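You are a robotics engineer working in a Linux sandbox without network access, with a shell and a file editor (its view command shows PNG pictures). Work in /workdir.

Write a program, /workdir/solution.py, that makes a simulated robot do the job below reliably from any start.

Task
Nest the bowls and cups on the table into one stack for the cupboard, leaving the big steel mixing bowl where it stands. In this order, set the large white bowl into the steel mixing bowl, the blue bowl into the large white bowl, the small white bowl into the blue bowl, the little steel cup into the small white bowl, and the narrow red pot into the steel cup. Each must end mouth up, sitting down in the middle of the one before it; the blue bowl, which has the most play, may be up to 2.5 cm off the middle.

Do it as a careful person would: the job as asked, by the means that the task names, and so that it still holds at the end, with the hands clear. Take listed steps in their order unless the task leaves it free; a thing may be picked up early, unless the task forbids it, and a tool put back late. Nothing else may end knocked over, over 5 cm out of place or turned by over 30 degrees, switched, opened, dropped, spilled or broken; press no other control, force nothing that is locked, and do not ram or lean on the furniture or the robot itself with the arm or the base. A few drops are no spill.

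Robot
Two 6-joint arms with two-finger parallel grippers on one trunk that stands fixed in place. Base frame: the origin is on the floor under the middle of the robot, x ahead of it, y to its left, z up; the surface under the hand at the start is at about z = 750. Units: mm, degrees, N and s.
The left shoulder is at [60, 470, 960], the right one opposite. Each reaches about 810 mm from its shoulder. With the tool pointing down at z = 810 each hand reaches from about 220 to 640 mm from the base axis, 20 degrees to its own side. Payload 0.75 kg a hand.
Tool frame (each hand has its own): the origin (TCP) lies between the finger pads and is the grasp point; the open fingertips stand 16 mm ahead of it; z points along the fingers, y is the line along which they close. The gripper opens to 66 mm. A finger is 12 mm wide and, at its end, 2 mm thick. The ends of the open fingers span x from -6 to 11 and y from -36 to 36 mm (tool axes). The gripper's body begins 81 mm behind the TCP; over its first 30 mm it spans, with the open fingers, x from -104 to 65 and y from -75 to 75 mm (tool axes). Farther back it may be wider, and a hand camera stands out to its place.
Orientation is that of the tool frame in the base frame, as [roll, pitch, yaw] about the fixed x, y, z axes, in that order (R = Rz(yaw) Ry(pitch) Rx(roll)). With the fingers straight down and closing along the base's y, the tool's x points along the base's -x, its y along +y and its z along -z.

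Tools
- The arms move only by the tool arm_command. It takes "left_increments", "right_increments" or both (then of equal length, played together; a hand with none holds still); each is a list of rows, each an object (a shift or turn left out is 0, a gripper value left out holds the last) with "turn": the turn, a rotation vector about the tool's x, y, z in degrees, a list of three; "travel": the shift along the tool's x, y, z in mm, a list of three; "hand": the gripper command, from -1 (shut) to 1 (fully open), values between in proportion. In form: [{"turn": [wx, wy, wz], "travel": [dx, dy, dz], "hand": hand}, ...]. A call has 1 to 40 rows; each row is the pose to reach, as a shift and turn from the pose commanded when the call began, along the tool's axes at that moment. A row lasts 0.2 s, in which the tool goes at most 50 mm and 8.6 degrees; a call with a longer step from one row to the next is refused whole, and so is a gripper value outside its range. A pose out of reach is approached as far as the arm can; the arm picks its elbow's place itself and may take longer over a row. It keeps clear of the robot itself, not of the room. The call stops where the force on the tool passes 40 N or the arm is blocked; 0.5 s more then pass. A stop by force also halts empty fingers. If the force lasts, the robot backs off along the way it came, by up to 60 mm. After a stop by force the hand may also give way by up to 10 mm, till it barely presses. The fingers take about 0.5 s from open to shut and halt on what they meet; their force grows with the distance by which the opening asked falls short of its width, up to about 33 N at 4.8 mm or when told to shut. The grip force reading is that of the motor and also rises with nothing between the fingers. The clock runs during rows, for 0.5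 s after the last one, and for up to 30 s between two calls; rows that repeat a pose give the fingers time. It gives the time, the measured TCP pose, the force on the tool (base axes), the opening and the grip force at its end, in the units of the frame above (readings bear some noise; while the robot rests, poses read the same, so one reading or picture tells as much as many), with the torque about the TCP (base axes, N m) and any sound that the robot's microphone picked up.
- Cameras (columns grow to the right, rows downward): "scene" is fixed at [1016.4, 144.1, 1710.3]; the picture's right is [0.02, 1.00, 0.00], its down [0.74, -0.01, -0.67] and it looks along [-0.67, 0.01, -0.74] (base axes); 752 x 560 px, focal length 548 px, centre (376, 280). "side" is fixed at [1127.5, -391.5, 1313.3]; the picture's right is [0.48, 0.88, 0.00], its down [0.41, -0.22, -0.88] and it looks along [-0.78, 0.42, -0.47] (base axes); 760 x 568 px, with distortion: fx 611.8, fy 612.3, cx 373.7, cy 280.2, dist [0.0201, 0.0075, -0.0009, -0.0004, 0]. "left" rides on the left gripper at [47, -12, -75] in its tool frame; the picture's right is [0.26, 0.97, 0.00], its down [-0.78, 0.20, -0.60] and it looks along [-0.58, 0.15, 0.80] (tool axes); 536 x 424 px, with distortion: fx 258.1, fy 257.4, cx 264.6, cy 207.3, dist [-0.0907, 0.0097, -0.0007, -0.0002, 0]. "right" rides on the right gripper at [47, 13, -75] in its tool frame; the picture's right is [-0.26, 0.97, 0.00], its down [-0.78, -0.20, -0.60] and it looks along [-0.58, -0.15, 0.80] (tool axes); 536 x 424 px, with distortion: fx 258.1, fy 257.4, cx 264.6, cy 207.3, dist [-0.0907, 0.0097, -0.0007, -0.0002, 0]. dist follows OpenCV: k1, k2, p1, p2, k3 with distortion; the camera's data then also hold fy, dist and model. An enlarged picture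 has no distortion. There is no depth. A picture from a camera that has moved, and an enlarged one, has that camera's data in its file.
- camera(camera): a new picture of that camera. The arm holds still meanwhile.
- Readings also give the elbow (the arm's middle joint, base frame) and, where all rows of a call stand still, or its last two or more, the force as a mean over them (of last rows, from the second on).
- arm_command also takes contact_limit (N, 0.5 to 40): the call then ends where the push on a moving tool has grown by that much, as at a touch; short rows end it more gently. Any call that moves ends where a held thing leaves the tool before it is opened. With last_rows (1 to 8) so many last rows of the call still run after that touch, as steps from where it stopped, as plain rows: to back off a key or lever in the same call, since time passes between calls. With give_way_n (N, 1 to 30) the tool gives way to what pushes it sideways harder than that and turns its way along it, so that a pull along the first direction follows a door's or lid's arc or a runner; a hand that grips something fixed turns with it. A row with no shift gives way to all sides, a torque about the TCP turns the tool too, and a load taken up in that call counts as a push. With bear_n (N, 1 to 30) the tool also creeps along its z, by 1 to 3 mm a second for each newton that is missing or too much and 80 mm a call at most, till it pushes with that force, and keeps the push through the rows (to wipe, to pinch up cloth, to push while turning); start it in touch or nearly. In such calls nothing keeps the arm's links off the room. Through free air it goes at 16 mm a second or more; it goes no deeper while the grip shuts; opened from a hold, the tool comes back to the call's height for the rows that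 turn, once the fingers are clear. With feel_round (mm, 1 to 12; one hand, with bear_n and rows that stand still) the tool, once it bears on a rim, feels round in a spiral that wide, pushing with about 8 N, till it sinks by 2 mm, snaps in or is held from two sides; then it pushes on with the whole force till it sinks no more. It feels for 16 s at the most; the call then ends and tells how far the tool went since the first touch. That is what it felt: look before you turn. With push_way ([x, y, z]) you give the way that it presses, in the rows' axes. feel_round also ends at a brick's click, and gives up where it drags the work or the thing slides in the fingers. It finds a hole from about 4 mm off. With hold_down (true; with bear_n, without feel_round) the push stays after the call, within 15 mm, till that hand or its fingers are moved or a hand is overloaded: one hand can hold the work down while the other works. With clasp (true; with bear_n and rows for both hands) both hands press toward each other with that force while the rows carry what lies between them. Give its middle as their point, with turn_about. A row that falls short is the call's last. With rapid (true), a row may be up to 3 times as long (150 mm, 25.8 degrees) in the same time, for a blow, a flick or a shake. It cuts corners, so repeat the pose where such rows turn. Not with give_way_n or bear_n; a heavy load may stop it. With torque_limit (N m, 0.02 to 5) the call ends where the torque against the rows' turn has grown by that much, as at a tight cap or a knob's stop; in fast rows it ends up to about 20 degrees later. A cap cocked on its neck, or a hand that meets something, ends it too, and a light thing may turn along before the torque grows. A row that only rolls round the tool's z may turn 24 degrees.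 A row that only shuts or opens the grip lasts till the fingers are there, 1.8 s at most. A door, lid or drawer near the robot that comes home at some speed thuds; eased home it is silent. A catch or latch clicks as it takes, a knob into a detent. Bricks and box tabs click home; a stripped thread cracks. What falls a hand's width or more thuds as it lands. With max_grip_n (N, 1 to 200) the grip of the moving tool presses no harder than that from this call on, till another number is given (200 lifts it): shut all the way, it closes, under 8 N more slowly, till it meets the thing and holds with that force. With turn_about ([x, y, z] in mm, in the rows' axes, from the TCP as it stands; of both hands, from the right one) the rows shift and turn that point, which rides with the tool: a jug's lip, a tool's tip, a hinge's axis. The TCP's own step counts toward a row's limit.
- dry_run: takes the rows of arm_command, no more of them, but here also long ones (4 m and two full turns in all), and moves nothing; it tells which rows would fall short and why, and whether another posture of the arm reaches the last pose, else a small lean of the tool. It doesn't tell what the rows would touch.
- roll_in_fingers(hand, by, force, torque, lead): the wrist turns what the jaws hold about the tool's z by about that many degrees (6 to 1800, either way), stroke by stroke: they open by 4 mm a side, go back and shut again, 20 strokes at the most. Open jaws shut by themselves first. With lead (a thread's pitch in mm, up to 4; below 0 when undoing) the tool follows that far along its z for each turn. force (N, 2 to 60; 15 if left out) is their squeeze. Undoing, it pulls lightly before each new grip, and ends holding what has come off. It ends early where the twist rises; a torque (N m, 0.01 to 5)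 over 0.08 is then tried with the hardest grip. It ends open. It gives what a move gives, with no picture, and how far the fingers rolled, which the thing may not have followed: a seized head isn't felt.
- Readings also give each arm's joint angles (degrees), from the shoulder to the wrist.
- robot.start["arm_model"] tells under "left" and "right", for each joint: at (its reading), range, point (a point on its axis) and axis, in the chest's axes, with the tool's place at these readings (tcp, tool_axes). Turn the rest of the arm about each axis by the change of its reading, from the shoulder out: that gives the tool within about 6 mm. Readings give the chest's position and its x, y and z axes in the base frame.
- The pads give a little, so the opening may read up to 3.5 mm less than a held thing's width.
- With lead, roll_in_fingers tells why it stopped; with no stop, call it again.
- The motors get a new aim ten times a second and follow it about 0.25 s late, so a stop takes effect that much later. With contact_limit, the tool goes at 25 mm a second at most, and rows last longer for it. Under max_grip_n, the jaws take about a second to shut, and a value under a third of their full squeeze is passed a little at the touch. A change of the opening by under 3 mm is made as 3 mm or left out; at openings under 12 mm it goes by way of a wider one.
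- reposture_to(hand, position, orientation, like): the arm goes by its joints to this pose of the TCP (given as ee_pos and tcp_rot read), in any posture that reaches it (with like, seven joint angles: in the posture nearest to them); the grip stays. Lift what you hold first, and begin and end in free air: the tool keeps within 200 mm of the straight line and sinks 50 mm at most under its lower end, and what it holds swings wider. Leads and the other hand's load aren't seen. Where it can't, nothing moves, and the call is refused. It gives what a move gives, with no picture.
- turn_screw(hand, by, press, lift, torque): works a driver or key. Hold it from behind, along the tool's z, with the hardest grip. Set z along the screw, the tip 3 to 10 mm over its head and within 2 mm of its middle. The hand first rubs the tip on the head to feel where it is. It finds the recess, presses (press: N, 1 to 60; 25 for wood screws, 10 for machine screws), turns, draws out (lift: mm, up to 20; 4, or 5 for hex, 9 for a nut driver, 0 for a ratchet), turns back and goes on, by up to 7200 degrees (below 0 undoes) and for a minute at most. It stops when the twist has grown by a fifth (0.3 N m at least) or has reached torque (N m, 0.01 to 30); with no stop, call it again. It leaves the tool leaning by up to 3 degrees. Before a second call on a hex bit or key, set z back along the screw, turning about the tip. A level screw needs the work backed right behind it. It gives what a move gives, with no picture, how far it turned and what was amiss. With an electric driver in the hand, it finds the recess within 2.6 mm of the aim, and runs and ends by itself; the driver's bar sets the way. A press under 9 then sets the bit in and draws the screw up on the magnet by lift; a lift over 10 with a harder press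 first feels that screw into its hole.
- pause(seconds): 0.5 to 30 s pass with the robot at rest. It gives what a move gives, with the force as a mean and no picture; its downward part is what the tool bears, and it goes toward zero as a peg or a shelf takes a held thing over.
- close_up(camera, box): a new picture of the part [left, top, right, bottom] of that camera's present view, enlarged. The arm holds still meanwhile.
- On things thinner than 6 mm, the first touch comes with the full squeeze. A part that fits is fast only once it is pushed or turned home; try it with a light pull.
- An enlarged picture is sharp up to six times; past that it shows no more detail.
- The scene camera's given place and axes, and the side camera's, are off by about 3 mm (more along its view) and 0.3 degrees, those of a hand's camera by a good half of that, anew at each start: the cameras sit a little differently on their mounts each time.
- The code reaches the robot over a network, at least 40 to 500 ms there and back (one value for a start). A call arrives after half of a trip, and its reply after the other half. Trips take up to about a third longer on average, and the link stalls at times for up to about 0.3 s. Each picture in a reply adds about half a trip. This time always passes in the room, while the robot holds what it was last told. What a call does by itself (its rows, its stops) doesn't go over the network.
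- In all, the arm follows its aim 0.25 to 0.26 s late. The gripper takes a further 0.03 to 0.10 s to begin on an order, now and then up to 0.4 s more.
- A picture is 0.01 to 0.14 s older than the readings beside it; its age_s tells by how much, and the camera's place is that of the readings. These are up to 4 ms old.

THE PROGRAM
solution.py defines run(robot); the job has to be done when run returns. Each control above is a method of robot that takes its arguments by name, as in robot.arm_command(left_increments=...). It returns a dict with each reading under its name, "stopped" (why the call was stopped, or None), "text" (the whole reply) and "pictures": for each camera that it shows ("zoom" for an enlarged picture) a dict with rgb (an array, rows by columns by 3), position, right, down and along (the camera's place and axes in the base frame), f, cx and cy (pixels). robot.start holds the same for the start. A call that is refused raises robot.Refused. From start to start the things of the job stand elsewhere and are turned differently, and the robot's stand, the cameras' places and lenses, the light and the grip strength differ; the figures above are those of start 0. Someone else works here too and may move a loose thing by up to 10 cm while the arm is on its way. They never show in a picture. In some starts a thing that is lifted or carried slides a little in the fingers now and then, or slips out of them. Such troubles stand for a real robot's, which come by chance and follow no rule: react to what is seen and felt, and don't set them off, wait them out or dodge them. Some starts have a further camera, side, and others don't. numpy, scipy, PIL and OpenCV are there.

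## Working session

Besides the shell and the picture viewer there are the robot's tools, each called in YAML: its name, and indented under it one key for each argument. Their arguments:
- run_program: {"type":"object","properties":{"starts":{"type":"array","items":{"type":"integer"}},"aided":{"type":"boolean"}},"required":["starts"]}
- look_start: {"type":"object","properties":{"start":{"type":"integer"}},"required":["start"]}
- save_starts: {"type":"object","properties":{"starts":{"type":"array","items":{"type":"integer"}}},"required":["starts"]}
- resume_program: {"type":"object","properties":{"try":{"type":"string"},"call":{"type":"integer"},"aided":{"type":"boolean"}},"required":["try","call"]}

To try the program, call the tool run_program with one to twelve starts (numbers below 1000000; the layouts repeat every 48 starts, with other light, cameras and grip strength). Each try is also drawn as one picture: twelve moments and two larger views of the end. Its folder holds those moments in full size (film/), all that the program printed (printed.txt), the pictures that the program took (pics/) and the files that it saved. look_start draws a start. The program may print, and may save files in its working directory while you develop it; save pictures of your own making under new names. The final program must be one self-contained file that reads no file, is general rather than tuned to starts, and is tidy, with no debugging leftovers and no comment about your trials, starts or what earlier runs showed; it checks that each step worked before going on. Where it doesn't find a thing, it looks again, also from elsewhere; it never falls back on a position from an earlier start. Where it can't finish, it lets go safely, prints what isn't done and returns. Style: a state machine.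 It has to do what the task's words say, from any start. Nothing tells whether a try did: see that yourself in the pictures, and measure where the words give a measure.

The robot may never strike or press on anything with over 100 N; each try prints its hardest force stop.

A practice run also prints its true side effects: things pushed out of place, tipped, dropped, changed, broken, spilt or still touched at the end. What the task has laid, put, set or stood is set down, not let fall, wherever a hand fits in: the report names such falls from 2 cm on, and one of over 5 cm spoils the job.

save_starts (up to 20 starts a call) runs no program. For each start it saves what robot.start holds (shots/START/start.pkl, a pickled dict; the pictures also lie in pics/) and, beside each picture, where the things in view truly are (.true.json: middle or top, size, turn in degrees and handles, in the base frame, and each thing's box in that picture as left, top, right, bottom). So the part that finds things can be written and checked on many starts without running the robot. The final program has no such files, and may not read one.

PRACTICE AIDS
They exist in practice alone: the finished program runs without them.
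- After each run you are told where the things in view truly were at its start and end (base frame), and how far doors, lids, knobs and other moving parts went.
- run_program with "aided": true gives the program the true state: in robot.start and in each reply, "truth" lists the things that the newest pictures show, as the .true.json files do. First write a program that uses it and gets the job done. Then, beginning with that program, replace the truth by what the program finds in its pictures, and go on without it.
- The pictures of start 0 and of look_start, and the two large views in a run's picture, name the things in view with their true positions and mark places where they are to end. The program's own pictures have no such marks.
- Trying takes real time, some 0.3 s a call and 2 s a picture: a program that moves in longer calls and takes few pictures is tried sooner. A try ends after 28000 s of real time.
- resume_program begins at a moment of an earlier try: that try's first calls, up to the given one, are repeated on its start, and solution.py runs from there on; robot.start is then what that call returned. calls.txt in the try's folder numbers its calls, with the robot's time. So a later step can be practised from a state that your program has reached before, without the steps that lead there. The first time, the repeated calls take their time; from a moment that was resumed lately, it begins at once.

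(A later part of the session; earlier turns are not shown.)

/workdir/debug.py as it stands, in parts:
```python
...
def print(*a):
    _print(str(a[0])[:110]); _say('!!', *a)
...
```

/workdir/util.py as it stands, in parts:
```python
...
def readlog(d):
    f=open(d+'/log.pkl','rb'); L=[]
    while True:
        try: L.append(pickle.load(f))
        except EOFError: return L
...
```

View /workdir/runs/011_start2/film.png

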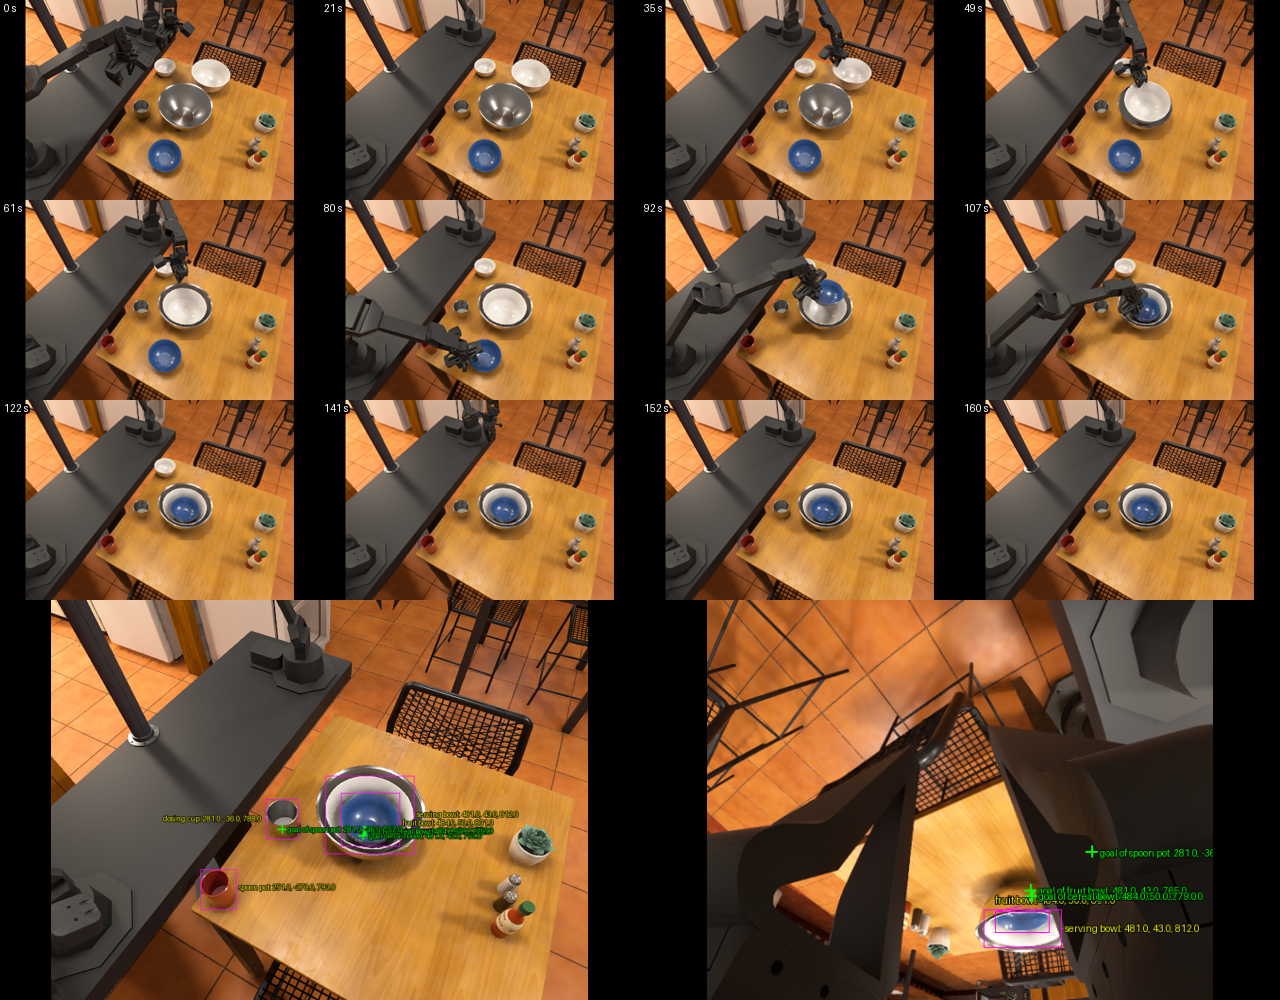

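```bash
cd /workdir && python3 - <<'E'
from util import *
for run in ('010_start9','011_start1','011_start2','010_start2','011_start5','011_start26'):
    L=[r for r in readlog('runs/'+run) if r[0]!='state']
    print(run,[(h[0],o[h+'_finger_gap'],o[h+'_finger_force']) for n,tag,k,o in L if tag=='grip' and n=='arm_command' for h in ('left','right') if h+'_increments' in k])
E
for r in 1 5 2; do echo $r; grep -E "^ held|== grip" runs/011_start$r/dbg.txt | sed 's/ mid.*//' | awk '/==/{printf "\n%s %s:",$3,$4; n=0; next} {n++; if(n<=2||n==5) printf "%s |",$0}'; echo; done; ls runs/011_start2/film; grep -n "" runs/011_start2/calls.txt | sed -n 72,77p | cut -c1-150
```

```text
010_start9 [('l', 6.2, 33.4), ('r', 4.1, 32.1), ('r', 3.4, 33.0), ('r', 3.4, 33.3), ('r', 4.8, 33.1)]
011_start1 [('l', 5.4, 33.4), ('r', 5.8, 33.1), ('l', 3.6, 32.6), ('l', 2.9, 33.2), ('l', 4.0, 32.9)]
011_start2 [('l', 4.6, 25.9), ('r', 5.7, 26.0), ('l', 4.5, 26.4)]
010_start2 [('l', 5.5, 25.9), ('r', 3.6, 25.7)]
011_start5 [('l', 3.7, 33.1), ('r', 5.1, 33.3), ('l', 5.4, 32.4), ('l', 3.7, 32.9), ('r', 5.1, 32.7)]
011_start26 [('l', 4.2, 33.0)]
1

large white: held [15.1 96.6 3.3] [2.6 10.4] gap 5.4 | held [9.6 97.4 8.6] [0.7 13.6] gap 5.8 | held [8.7 97.4 9.3] [1.5 13.9] gap 5.8 |
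blue bowl: held [1.2 -63.3 13. ] [6.5 -13.6] gap 5.8 | held [-0.7 -62.8 17.3] [5.5 -17.2] gap 5.4 | held [-1.7 -62.8 18.5] [4.2 -17.7] gap 5.4 |
small white: held [-0.8 56.5 15.2] [0.7 11.4] gap 3.6 | held [-1.1 55.7 18.5] [0.6 15.3] gap 3.2 | held [-1. 55.8 18.8] [0.8 15.4] gap 3.2 |
steel cup: held [3.9 36.5 -0.2] [18.1 2.5] gap 2.9 | held [2.4 34.1 10.1] [13. 4.5] gap 1.8 | held [2.5 34.3 10. ] [13.2 5. ] gap 1.8 |
red pot: held [3.3 27.8 4.4] [23.6 0.8] gap 4.0 | held [2.9 27.9 5.1] [20.3 2.9] gap 4.0 | held [2.4 27.4 4.4] [18.6 4.4] gap 2.9 |
5

large white: held [6.1 95.1 7.2] [1.1 11.4] gap 3.7 | held [6.1 95.1 7.2] [1.1 11.4] gap 4.8 | held [7. 93.9 22.5] [1.6 21.1] gap 4.8 |
blue bowl: held [-3.4 -65.4 11.1] [18.3 -12.9] gap 5.1 | held [-9.4 -63.8 18.3] [15.6 -19.7] gap 4.8 | held [-10. -63.8 20.3] [15.3 -20.7] gap 4.8 |
small white: held [0.6 58.9 15. ] [0.4 11.9] gap 5.4 | held [0.5 58.7 18.5] [0.5 15.1] gap 5.1 | held [0.5 58.8 19.2] [0.5 15.4] gap 5.1 |
steel cup: held [6.7 34.2 -3.9] [22.8 -1.1] gap 3.7 | held [6.6 33.7 -4.6] [22.6 -1.1] gap 3.7 | held [6.8 33.8 -4.1] [22.5 -0.9] gap 3.7 |
red pot: held [6.1 -28.6 3.7] [28.6 0.6] gap 5.1 | held [6. -28.5 3.5] [28.3 0.3] gap 5.1 | held [5.6 -28.3 3.3] [27.4 -0.9] gap 5.1 |
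2

large white: held [20.3 96.4 1.3] [4.9 9.1] gap 4.6 | held [13.2 97.1 10.6] [0.7 14.7] gap 5.0 | held [14.4 95.5 11. ] [1.6 14.2] gap 5.0 |
blue bowl: held [14. -67.2 11.6] [9.4 -10.7] gap 5.7 | held [11.4 -65.4 20.3] [9.3 -16.6] gap 5.4 | held [11.1 -65.4 20.7] [9.1 -16.6] gap 5.4 |
small white: held [-7.6 56.2 12.2] [-1.9 8. ] gap 4.5 |
00_0s.png
01_21s.png
02_35s.png
03_49s.png
04_61s.png
05_80s.png
06_92s.png
07_107s.png
08_122s.png
09_141s.png
10_152s.png
11_160s.png
72:72 137.3 s arm_command
73:73 137.4 s camera
74:74 140.8 s arm_command
75:75 142.4 s pause
76:76 143.6 s arm_command
77:77 145.8 s arm_command
```

```bash
cd /workdir && ls && cat build.sh && wc -l src/*.py debug.py && cat src/a_head.py
```

```text
__pycache__
build.sh
debug.py
dev.py
exp1.py
exp2.py
kin0.py
lib0.py
mont.py
pics
prof.py
runs
shots
solution.py
src
start0
t_cal.py
t_force.py
t_plan.py
t_post.py
t_scene.py
t_truth.py
util.py
#!/bin/bash
cd /workdir
if [ "$1" = final ]; then cat src/*.py > solution.py; else cat src/*.py debug.py $2 > solution.py; fi
python3 -m py_compile solution.py && wc -l solution.py
  162 src/a_head.py
  276 src/b_vision.py
  273 src/c_arm.py
  142 src/d_plan.py
  326 src/e_job.py
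   97 debug.py
 1276 total
"""Nest five bowls and cups, in order, in the steel mixing bowl.

Every vessel is known by its rim, a circle of known size. Rims are fitted to the
edges in the pictures; the same fits tell how far a hand truly is from where its
motors say, and how a vessel sits in the fingers. A vessel is pinched by its wall,
carried over the stack, lowered under the eye of the hand's camera and let go when
it sits. A state machine (class Job) checks each step before it takes the next.
"""
from dataclasses import dataclass, replace

import cv2
import numpy as np
from scipy.spatial.transform import Rotation

TABLE_Z = 750.0
UP = np.array([0.0, 0.0, 1.0])
HANDS = ("left", "right")


# ---------------------------------------------------------------- the vessels

@dataclass(frozen=True)
class Vessel:
    """Shape (mm) of a vessel, and how it is held and nested."""
    name: str
    colour: str
    outline: tuple    # (height, outer radius), from the foot to the rim
    lip: float        # width of the rim's top
    seat: float       # height of its foot over the foot of the vessel it sits in
    play: float       # how far off that vessel's middle it may end
    aim: float        # how exactly it is brought over that middle
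    lean: float       # slope of the wall under the rim, degrees
    bite: float       # how far the fingertips reach down the wall
    weight: float     # N
    rock: float       # degrees by which it may be tipped as it is set down

    @property
    def height(self):
        return self.outline[-1][0]

    @property
    def radius(self):
        return self.outline[-1][1]


MIXING_BOWL = Vessel("steel mixing bowl", "steel", ((0, 52), (25, 85), (65, 111), (119, 123), (124.7, 129.6)),
                     lip=6.7, seat=0, play=0, aim=0, lean=0, bite=0, weight=0, rock=0)
LARGE_BOWL = Vessel("large white bowl", "white", ((0, 42), (10, 46), (35, 74), (65, 91), (116, 104.4)),
                    lip=4.6, seat=4, play=12, aim=2, lean=12, bite=32, weight=6.0, rock=6)
BLUE_BOWL = Vessel("blue bowl", "blue", ((0, 30), (8, 33), (22, 51), (42, 64), (71, 71.5)),
                   lip=4.3, seat=11, play=18, aim=2, lean=13, bite=19, weight=2.7, rock=15)
SMALL_BOWL = Vessel("small white bowl", "white", ((0, 26), (8, 29), (22, 45), (42, 56), (69, 63.7)),
                    lip=4.4, seat=11, play=9, aim=1.5, lean=12, bite=14, weight=2.2, rock=4.5)
STEEL_CUP = Vessel("steel cup", "steel", ((0, 35), (75, 39.5)),
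                   lip=1.9, seat=19, play=9, aim=0.9, lean=3, bite=20, weight=1.2, rock=0)
RED_POT = Vessel("red pot", "red", ((0, 30), (85, 31.8)),
                 lip=3.0, seat=4, play=8, aim=1.5, lean=1.5, bite=13, weight=1.5, rock=0)
STACK = (MIXING_BOWL, LARGE_BOWL, BLUE_BOWL, SMALL_BOWL, STEEL_CUP, RED_POT)


# ------------------------------------------------------------------- geometry

def unit(v):
    return v / np.maximum(np.linalg.norm(v, axis=-1, keepdims=True), 1e-9)


def turn(axis, degrees):
    """Rotation matrix about the x (0), y (1) or z (2) axis."""
    c, s = np.cos(np.radians(degrees)), np.sin(np.radians(degrees))
    return np.roll([[1, 0, 0], [0, c, -s], [0, s, c]], (axis, axis), (0, 1))


def pose(rotation, position):
    matrix = np.eye(4)
    matrix[:3, :3], matrix[:3, 3] = rotation, position
    return matrix


def shifted(frame, offset):
    return pose(frame[:3, :3], frame[:3, 3] + offset)


def apply(frame, points):
    return np.asarray(points, float) @ frame[:3, :3].T + frame[:3, 3]


def twist(motion, pivot):
    """The rigid motion [shift in mm, turn in degrees] about a pivot."""
    rotation = Rotation.from_rotvec(motion[3:], degrees=True).as_matrix()
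    return pose(rotation, pivot + motion[:3] - rotation @ pivot)


def motion_between(start, end):
    """The [shift, turn] that takes one pose to another."""
    rotation = Rotation.from_matrix(end[:3, :3] @ start[:3, :3].T)
    return np.r_[end[:3, 3] - start[:3, 3], rotation.as_rotvec(degrees=True)]


def distance_between(start, end):
    """How far apart two poses are; a degree counts as a millimetre, height and heading count half."""
    return float(np.linalg.norm(motion_between(start, end) * [1, 1, 0.5, 1, 1, 0.5]))


def angle_between(a, b):
    return float(np.degrees(np.arccos(np.clip(a @ b, -1, 1))))


@dataclass(frozen=True, eq=False)
class Rim:
    """Where a vessel is: the middle of its rim and the way its mouth faces."""
    vessel: Vessel
    centre: np.ndarray
    axis: np.ndarray

    @property
    def tilt(self):
        return angle_between(self.axis, UP)

    @property
    def foot(self):
        return self.centre - self.vessel.height * self.axis

    def moved(self, frame):
        return Rim(self.vessel, apply(frame, self.centre), frame[:3, :3] @ self.axis)

    def spokes(self, count):
        """Unit vectors from the middle to evenly spaced points of the rim."""
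        first = unit(np.cross(self.axis, np.eye(3)[np.argmin(np.abs(self.axis))]))
        angles = np.arange(count)[:, None] * 2 * np.pi / count
        return np.cos(angles) * first + np.sin(angles) * np.cross(self.axis, first)

    def cylindrical(self, points):
        """Height over the foot and distance from the axis."""
        offset = points - self.foot
        height = offset @ self.axis
        return height, np.sqrt(np.maximum((offset ** 2).sum(-1) - height ** 2, 0))

    def distance(self, points, origin):
        """The least distance of the points from this vessel's wall; negative where they have crossed it from the origin."""
        levels, radii = np.transpose(self.vessel.outline)
        wall, half = np.linspace(0, levels[-1], 24), self.vessel.lip / 2
        height, distance = self.cylindrical(points)
        gaps = np.hypot(height[:, None] - wall, distance[:, None] + half - np.interp(wall, levels, radii)).min(1)
        inside = distance + half < np.interp(height, levels, radii)
        crossed = (height < levels[-1]) & (inside != (self.cylindrical(origin)[1] < radii[-1]))
        return float(np.where(crossed, -gaps, gaps).min() - half)

    def hides(self, eye, points):
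        """Which of the points lie behind this vessel's wall, seen from the eye."""
        levels, radii = np.transpose(self.vessel.outline)
        height, distance = self.cylindrical(points)
        rise = self.cylindrical(eye)[0] - height
        beside = (height > 0) & (height < levels[-1])
        inside = beside & (distance < np.interp(height, levels, radii))
        outside = (beside & ~inside) | (height <= 0)
        for level, radius in self.vessel.outline:
            share = (level - height) / np.where(np.abs(rise) < 1e-6, 1e-6, rise)
            crosses = (share > 0) & (share < 1)
            within = self.cylindrical(points + share[..., None] * (eye - points))[1] < radius
            inside, outside = inside | (crosses & within), outside | (crosses & ~within)
        return inside & outside
```

```bash
cd /workdir && cat src/c_arm.py
```

```text
# ------------------------------------------------------------------- the arms

SHOULDER = np.array([60.0, -470.0, 960.0])    # of the right arm; the left one is its mirror image
UPPER_ARM = np.array([60.0, 0.0, 300.0])
FOREARM, WRIST_TO_TCP = 300.0, 199.8
EASY_REACH = 565.0                            # shoulder to wrist
STRETCHED = 68.0                              # elbow angle
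JOINT_RANGE = np.array([[-60, -60, 22, -120, 8, -171], [120, 68, 172, 120, 122, 171]])
COMPLIANCE = np.array([0, 0.33, 0.25, 1.0, 1.0, 1.0])    # degrees for each N m of load
PARKED = np.array([-20.0, -25.0, 110.0, 0.0, 90.0, -90.0])


class Trouble(Exception):
    """A step did not go as it should."""


def forward(joints):
    """Tool pose of the right arm."""
    upper = turn(2, joints[0]) @ turn(1, joints[1])
    fore = upper @ turn(1, joints[2] - 90)
    tool = fore @ turn(0, joints[3]) @ turn(1, joints[4]) @ turn(0, joints[5]) @ turn(1, 90)
    return pose(tool, SHOULDER + upper @ UPPER_ARM + FOREARM * fore[:, 0] + WRIST_TO_TCP * tool[:, 2])


def wrist_of(tool):
    return tool[:3, 3] - WRIST_TO_TCP * tool[:3, 2] - SHOULDER


def inverse(tool):
    """Joint angles of the right arm, elbow up."""
    wrist = wrist_of(tool)
    upper, span = np.linalg.norm(UPPER_ARM), np.linalg.norm(wrist)
    cosines = [(upper ** 2 + span ** 2 - FOREARM ** 2) / (2 * upper * span),
               (upper ** 2 + FOREARM ** 2 - span ** 2) / (2 * upper * FOREARM), wrist[2] / span]
    at_shoulder, at_elbow, from_above = np.degrees(np.arccos(np.clip(cosines, -1, 1)))
    waist, crook = np.degrees(np.arctan2([wrist[1], UPPER_ARM[0]], [wrist[0], UPPER_ARM[2]]))
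    shoulder, elbow = from_above - at_shoulder - crook, 180 - at_elbow + crook
    rest = (turn(2, waist) @ turn(1, shoulder + elbow - 90)).T @ tool[:3, :3] @ turn(1, -90)
    hand = np.arctan2([rest[1, 0], np.hypot(*rest[0, 1:]), rest[0, 1]], [-rest[2, 0], rest[0, 0], rest[0, 2]])
    return np.r_[waist, shoulder, elbow, np.degrees(hand)]


def joint_room(joints):
    """Degrees to the nearest end of a joint's working range."""
    return float(np.minimum(joints - JOINT_RANGE[0], JOINT_RANGE[1] - joints).min())


def leg(start, end, pace, straight=True):
    """Joints, row by row, on an eased way on which the hand swings about the waist and a level load stays level."""
    motion = motion_between(forward(start), forward(end))
    rows = int(max(np.linalg.norm(motion[:3]) / pace, np.linalg.norm(motion[3:]) / min(pace / 4, 6))) + 1
    shares = np.linspace(0, 1, rows + 1)
    first, last = (forward(np.r_[0, joints[1:]]) for joints in (start, end))
    whole_turn = motion_between(first, last)[3:]
    path = []
    for share in shares - 0.08 * np.sin(2 * np.pi * shares):
        between = start + share * (end - start)
        rotation = Rotation.from_rotvec(share * whole_turn, degrees=True).as_matrix() @ first[:3, :3]
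        if straight:
            wrist = (1 - share) * wrist_of(first) + share * wrist_of(last)
        else:
            wrist = wrist_of(forward(np.r_[0, between[1:]]))
        path.append(np.r_[between[0], inverse(pose(rotation, SHOULDER + wrist + WRIST_TO_TCP * rotation[:, 2]))[1:]])


def route(start, end, pace):
    """The legs of a move, at about pace mm a row.

    Where the shoulder and the elbow of a stretched arm turn against each other, their friction
    reads as a force that stops the call. There the joint that lifts the hand goes first.
    """
    path = leg(start, end, pace)
    opposed = np.diff(path[:, 1:3], axis=0).prod(1) < -1e-3
    rows = np.flatnonzero(opposed & (np.minimum(path[:-1, 2], path[1:, 2]) < STRETCHED))
    if len(rows) == 0:
        return [path]
    before, after = path[rows[0]], path[rows[-1] + 1]
    lifted = np.r_[after[0], np.minimum(before, after)[1:3], after[3:]]
    corner = inverse(shifted(forward(after), wrist_of(forward(lifted)) - wrist_of(forward(after))))
    legs = ((start, before, True), (before, corner, False), (corner, after, False), (after, end, True))
    return [leg(a, b, pace, straight) for a, b, straight in legs if np.abs(a - b).max() > 0.01]


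class Arm:
    """One arm: where its hand truly is, and moves that allow for its soft, sticking joints."""

    def __init__(self, robot, hand):
        self.robot, self.hand = robot, hand
        self.side = 1 if hand == "left" else -1
        self.read(robot.start)
        self.commanded = self.joints.copy()
        self.in_step = False    # whether the commanded joints are known for certain
        self.camera_mount = np.linalg.inv(self.as_read(self.joints)) @ camera_pose(robot.start["pictures"][hand])
        # What the readings miss: joint offsets, a shift along the tool's axes, and a drifting [shift, turn].
        self.errors = np.zeros(15)
        self.covariance = np.diag(np.r_[0.4, 0.4, 0.8, 1.5, 1.5, 2.5, [3.5] * 3, 6, 6, 2, [1.0] * 3] ** 2)
        self.looked_from = self.tool
        self.extra_lag = {1: np.zeros(6), -1: np.zeros(6)}
        self.held = None    # Rim, in the tool frame

    def mirrored(self, frame):
        mirror = np.diag([1, -self.side, 1, 1])
        return mirror @ frame @ mirror

    def as_read(self, joints):
        return self.mirrored(forward(joints))

    def true_pose(self, joints, errors):
        tool = self.as_read(joints + errors[:6])
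        tool = shifted(tool, tool[:3, :3] @ errors[6:9])
        return twist(errors[9:], tool[:3, 3]) @ tool

    @property
    def tool(self):
        return self.true_pose(self.joints, self.errors)

    @property
    def load(self):
        return self.held.moved(self.tool)

    @property
    def pinching(self):
        return 0.6 < self.gap < 11

    @property
    def limb(self):
        """Shoulder, elbow, wrist and the gripper's body."""
        tool = forward(self.joints)
        elbow = turn(2, self.joints[0]) @ turn(1, self.joints[1]) @ UPPER_ARM
        return np.array([SHOULDER, SHOULDER + elbow, SHOULDER + wrist_of(tool), apply(tool, (0, 0, -70))]) * [1, -self.side, 1]

    def plain(self, tool):
        """A true tool pose as the right arm's links would have to make it."""
        tool = twist(-self.errors[9:], tool[:3, 3]) @ tool
        return self.mirrored(shifted(tool, -tool[:3, :3] @ self.errors[6:9]))

    def joints_for(self, tool):
        return inverse(self.plain(tool)) - self.errors[:6]

    def raised(self, tool, offset):
        """The pose, shifted, and leant about the foot of its load so that the arm need not stretch further."""
        reach = np.clip(np.linalg.norm(wrist_of(self.plain(tool))), EASY_REACH, 600)
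        tool = shifted(tool, offset)
        pivot = self.held.moved(tool).foot if self.held else tool[:3, 3]
        for _ in range(4):
            wrist = wrist_of(self.plain(tool)) * [1, -self.side, 1]
            lean = max(np.linalg.norm(wrist) - reach, 0) / (SHOULDER[2] + wrist[2] - pivot[2])
            tool = twist(np.r_[0, 0, 0, np.degrees(lean) * unit(np.cross(wrist, UP))], pivot) @ tool
        return tool

    def pose_doubt(self):
        """Covariance of the tool's [shift, turn], and how that depends on the errors."""
        tool = self.tool
        gone = np.linalg.norm(motion_between(self.looked_from, tool) * [1, 1, 1, 3, 3, 3])
        self.looked_from = tool
        self.unsettle(np.array([2.5, 2.5, 1.5, 0.4, 0.4, 0.3]) * np.clip(np.sqrt(gone / 200), 0.35, 1))
        sensitivity = np.column_stack([motion_between(tool, self.true_pose(self.joints, self.errors + 0.1 * nudge))
                                       for nudge in np.eye(15)]) * 10
        return sensitivity @ self.covariance @ sensitivity.T, sensitivity

    def unsettle(self, spread):
        self.covariance[9:, 9:] += np.diag(np.square(spread))

    def learn(self, motion, after, before, sensitivity):
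        """Take in a picture's word that the tool lies off by this motion."""
        gain = self.covariance @ sensitivity.T @ np.linalg.inv(before)
        self.errors += gain @ motion
        self.covariance -= 0.97 * gain @ (before - after) @ gain.T

    def read(self, reply):
        rotation = Rotation.from_euler("xyz", reply[self.hand + "_tcp_rot"], degrees=True).as_matrix()
        self.joints = inverse(self.mirrored(pose(rotation, reply[self.hand + "_ee_pos"])))
        self.gap = reply[self.hand + "_finger_gap"]

    def view(self):
        """A new picture from this hand's camera."""
        view = View(self.robot.camera(camera=self.hand)["pictures"][self.hand])
        self.joints = inverse(self.mirrored(view.frame @ np.linalg.inv(self.camera_mount)))
        view.frame = self.tool @ self.camera_mount
        view.mask_fingers(self.tool, self.gap)
        return view

    def usual_lag(self, joints, way):
        """Reading less command for joints that last turned this way (1 or -1)."""
        tool = self.as_read(joints)
        lag = -0.13 * way * np.ones(6)
        lag[1:3] = (0.1, 0.05) if way > 0 else (0.8 + np.hypot(*wrist_of(forward(joints))[:2]) / 300, 0.77)
        if self.held:
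            rise = [apply(self.as_read(joints + nudge) - tool, self.held.centre)[2] for nudge in np.eye(6)]
            torque = -self.held.vessel.weight * np.degrees(rise) / 1000
            lag += COMPLIANCE * (torque - 0.35 * way * np.abs(torque))
        return lag

    def play(self, commands, gap=None):
        """Send joint commands as rows, with rows put between those that lie too far apart."""
        steps = [self.commanded]
        for joints in commands:
            motion = motion_between(self.as_read(steps[-1]), self.as_read(joints))
            parts = int(max(np.linalg.norm(motion[:3]) / 45, np.linalg.norm(motion[3:]) / 7.8)) + 1
            steps.extend(np.linspace(steps[-1], joints, parts + 1)[1:])
        for first in range(1, len(steps), 40):
            origin, rows = np.linalg.inv(self.as_read(self.commanded)), []
            for joints in steps[first:first + 40]:
                motion = motion_between(np.eye(4), origin @ self.as_read(joints))
                rows.append({"travel": motion[:3].tolist(), "turn": motion[3:].tolist()})
            if gap is not None:
                rows[0]["hand"] = gap / 33 - 1
            reply = self.robot.arm_command(**{self.hand + "_increments": rows})
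            self.read(reply)
            self.commanded = joints
            if reply["stopped"] or "out of reach" in reply["text"]:
                self.commanded, self.in_step = self.joints.copy(), False
                raise Trouble(reply["stopped"] or f"out of the {self.hand} arm's reach")
            if self.held and not self.pinching:
                raise Trouble(f"the wall of the {self.held.vessel.name} is not between the fingers")

    def go(self, goal, pace, gap=None):
        """One move to these joints, each led by its lag."""
        legs = route(self.joints, goal, pace)
        if joint_room(np.vstack(legs)) < min(joint_room(self.joints), 0) - 3.5:
            raise Trouble(f"the {self.hand} arm cannot go there")
        commands, lag, last_ways = [], self.joints - self.commanded, np.zeros(6)
        for path in legs:
            ways, turned_at, rows = np.zeros(6), path[0], []
            for joints in path[1:]:
                turning = np.abs(joints - turned_at) > [0.05, 0.08, 0.12, 0.15, 0.15, 0.3]
                ways = np.where(turning, np.sign(joints - turned_at), ways)
                turned_at = np.where(turning, joints, turned_at)
                ahead, back = (self.usual_lag(joints, way) + self.extra_lag[way] for way in (1, -1))
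                lag[1:3] = (ahead + back)[1:3] / 2
                lag = np.select([ways > 0, ways < 0], [ahead, back], lag)
                rows.append(joints - lag)
            # The first row takes up the slack of joints that reverse, so that all set off together.
            commands += [rows[0] - (path[1] - path[0])] + rows + [rows[-1]] * 2
            last_ways = np.where(ways == 0, last_ways, ways)
        self.play(commands[:-1], gap)
        for way in (1, -1):
            missed = np.where(last_ways == way, self.joints - goal, 0)
            self.extra_lag[way] = np.clip(self.extra_lag[way] + 0.6 * missed, -1.2, 1.2)
        self.last_ways = last_ways

    def move(self, tool, pace=30, within=None, gap=None):
        """Bring the hand to a true pose; with within (mm), trim till it is that near."""
        goal = self.joints_for(tool)
        self.go(goal, pace, gap)
        for _ in range(4):
            if within is None or distance_between(self.tool, tool) < within:
                break
            self.go(goal, pace)

    def set_gap(self, gap):
        self.play([self.commanded] * 2, gap)

    def take_load(self, held):
        """Note that a vessel (or None) now hangs in the fingers."""
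        weight = (held or self.held).vessel.weight
        self.unsettle(weight * np.array([0.3, 0.3, 0.7, 0.2, 0.2, 0.05]))
        self.held = held
        self.extra_lag = {1: np.zeros(6), -1: np.zeros(6)}

    def get_in_step(self):
        """In free air: make the commanded pose known again, by one move to a pose given outright."""
        if not self.in_step:
            goal = self.joints - self.usual_lag(self.joints, -1)
            tool = self.as_read(goal)
            angles = Rotation.from_matrix(tool[:3, :3]).as_euler("xyz", degrees=True)
            self.read(self.robot.reposture_to(hand=self.hand, position=tool[:3, 3].tolist(), orientation=angles.tolist(),
                                              like=np.insert(goal, 2, 0).tolist()))
            self.commanded, self.in_step = goal, True
            self.extra_lag = {1: np.zeros(6), -1: np.zeros(6)}
```

```bash
cd /workdir && cat src/d_plan.py
```

```text
# ------------------------------------------------------------------- planning

STACK_TOP = TABLE_Z + MIXING_BOWL.height
CARRY_Z = STACK_TOP + 28     # of a carried vessel's foot
TRAVEL_Z = STACK_TOP + 70    # of the TCP of an empty hand
SHELF_EDGE_X, SHELF_TOP_Z = 175.0, 838.0    # the robot's own shelf, which bears the arms
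OPENING, LOOSENED = 30.0, 13.0              # finger gaps to take a wall, and to let it go

BODY = np.array([(x, y, -81) for x in (-30, 0, 30) for y in range(-75, 76, 15)]
                + [(x, y, -81) for x in (48, 65) for y in (-25, 0, 25)]
                + [(x, y, z) for x, z in ((-50, -105), (-70, -104), (-87, -98), (-104, -92)) for y in (-24, 0, 24)],
                float)
FINGER_BACK = np.array([[np.interp(-z, -np.array(FINGER)[:, 0], np.array(FINGER)[:, column]) for column in (edge, 3)] + [z]
                        for z in range(-58, 3, 4) for edge in (1, 2)])


def clearance(tool, rims, gap):
    """Room round the hand's body and round its fingers, from these vessels, the table and the robot's stand."""
    fingers = apply(tool, np.vstack([(FINGER_BACK + [0, gap / 2, 0]) * [1, side, 1] for side in (1, -1)]))
    body = apply(tool, BODY)
    x, y, z = np.vstack([body, fingers]).T
    from_base = np.hypot(x - SHOULDER[0], np.abs(y) + SHOULDER[1])
    fixed = [np.hypot(np.maximum(beside, 0), np.maximum(above, 0)).min()
             for beside, above in ((x - SHELF_EDGE_X, z - SHELF_TOP_Z), (from_base - 115, z - SHELF_TOP_Z - 12),
                                   (from_base - 85, z - SHOULDER[2]), (0 * x, z - TABLE_Z))]
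    return (min(fixed + [rim.distance(body, tool[:3, 3]) for rim in rims]),
            min([rim.distance(fingers, tool[:3, 3]) for rim in rims], default=np.inf))


@dataclass(frozen=True, eq=False)
class Pinch:
    """A way to take a vessel by its wall."""
    arm: Arm
    outward: np.ndarray    # from the vessel's middle toward the fingers
    swing: float           # degrees by which the fingers slant along the wall, which adds reach

    def wall(self, rim):
        """The pinched point of the rim, and the axes of a hand that points straight down the wall."""
        vessel = rim.vessel
        outward = unit(self.outward - (self.outward @ rim.axis) * rim.axis)
        down = -unit(rim.axis + np.tan(np.radians(vessel.lean)) * outward)
        along = self.arm.side * np.cross(outward, rim.axis)
        return pose(np.column_stack([along, np.cross(down, along), down]),
                    rim.centre + (0.985 * vessel.radius - vessel.lip / 2) * outward)

    def tool(self, rim, clear=None):
        """The tool pose that holds the rim or, with clear, has its fingertips that far over it."""
        bite = rim.vessel.bite
        slant = turn(1, self.swing)
        tips = np.array([0.6 * bite * np.tan(np.radians(self.swing)), 0, bite if clear is None else -clear])
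        return self.wall(rim) @ pose(slant, tips - FINGER[0][0] * slant[:, 2])

    def lookout(self, rim):
        """Where the hand stops on its way to look at the vessel."""
        tool = self.tool(rim, clear=20)
        return self.arm.raised(tool, max(TRAVEL_Z - tool[2, 3], 70) * UP)


def seat_in(container, vessel):
    """The rim of a vessel that sits in the middle of the container."""
    return Rim(vessel, container.foot + (vessel.seat + vessel.height) * container.axis, container.axis)


def entry_height(vessel):
    """From this height over its seat down, a vessel has to be on the container's axis."""
    return STEEL_CUP.height + 12 if vessel is RED_POT else 45


def carried_to(tool, held, goal, spin=0.0, rock=0.0):
    """The tool pose that brings the held rim to the goal.

    It is turned least from the given pose, then spun about the goal's axis, and then rocked
    on the far edge of the vessel's foot, which draws the outer finger off the container's wall.
    """
    rim = held.moved(tool)
    upright = Rotation.align_vectors([goal.axis], [rim.axis])[0]
    rotation = (Rotation.from_rotvec(spin * goal.axis, degrees=True) * upright).as_matrix()
    there = pose(rotation, goal.centre - rotation @ rim.centre) @ tool
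    hinge = unit(np.cross(there[:3, 3] - goal.centre, goal.axis))
    edge = goal.foot + goal.vessel.outline[0][1] * np.cross(hinge, goal.axis)
    return twist(np.r_[0, 0, 0, rock * hinge], edge) @ there


def strain(arm, tools, room):
    """A cost for working at these poses with this much room round the hand; infinite where it can't be done."""
    joints = np.array([arm.joints_for(tool) for tool in tools])
    body_room, finger_room = room
    if joint_room(joints) < 0 or body_room < 4 or finger_room < -8:
        return np.inf
    return (max(45 - joints[:, 2].min(), 0) ** 2 / 15 + max(joints[:, 2].max() - 155, 0)
            + max(25 - joints[:, 4].min(), 0) + max(10 - joint_room(joints), 0) * 2
            + np.abs(joints[:, 3]).max() / 10 + max(30 - body_room, 0) ** 2 / 10 + max(9 - finger_room, 0) ** 2)


@dataclass(frozen=True, eq=False)
class Setting:
    """A way to set a held vessel on its seat."""
    cost: float
    tool: np.ndarray
    rock: float


def plan_setting(arm, tool, held, seat, rims):
    """The best setting, or None."""
    options = []
    for spin in range(-180, 180, 8):
        for rock in np.arange(0, seat.vessel.rock + 1, 3 if seat.vessel.rock > 6 else 1.5):
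            there = carried_to(tool, held, seat, spin, rock)
            poses = [there, shifted(there, entry_height(seat.vessel) / 3 * seat.axis)]
            if joint_room(arm.joints_for(poses[1])) < 0:
                break
            roll = abs(arm.joints_for(there)[5] + 90)
            cost = strain(arm, poses, clearance(there, rims, LOOSENED)) + roll / 10 + rock
            if np.isfinite(cost):
                options.append(Setting(cost, there, rock))
    return min(options, key=lambda setting: setting.cost, default=None)


def plan_pinches(arms, rim, seat, rims):
    """The ways to take this vessel to its seat, best first."""
    others = [other for other in rims if other.vessel is not rim.vessel]
    options = []
    for arm in arms:
        for swing in range(0, 43, 6):
            sample = Pinch(arm, seat.spokes(1)[0], swing).tool(seat)
            setting = plan_setting(arm, sample, seat.moved(np.linalg.inv(sample)), seat, others)
            if setting is None:
                continue
            cost = setting.cost + abs(swing - (24 if rim.vessel.radius < 50 else 0)) * 0.7
            for outward in rim.spokes(36):
                pinch = Pinch(arm, outward, swing)
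                tool = pinch.tool(rim)
                joints, final = arm.joints_for(tool), arm.joints_for(setting.tool)
                if joint_room(joints) < 0:
                    continue
                total = (cost + strain(arm, [tool, pinch.tool(rim, clear=30)], clearance(tool, others, OPENING))
                         + abs(final[5] - joints[5]) / 30)
                if np.isfinite(total) and joint_room(leg(joints, final, 60)) >= 0:
                    options.append((total, pinch))
    return [pinch for _, pinch in sorted(options, key=lambda option: option[0])]
```

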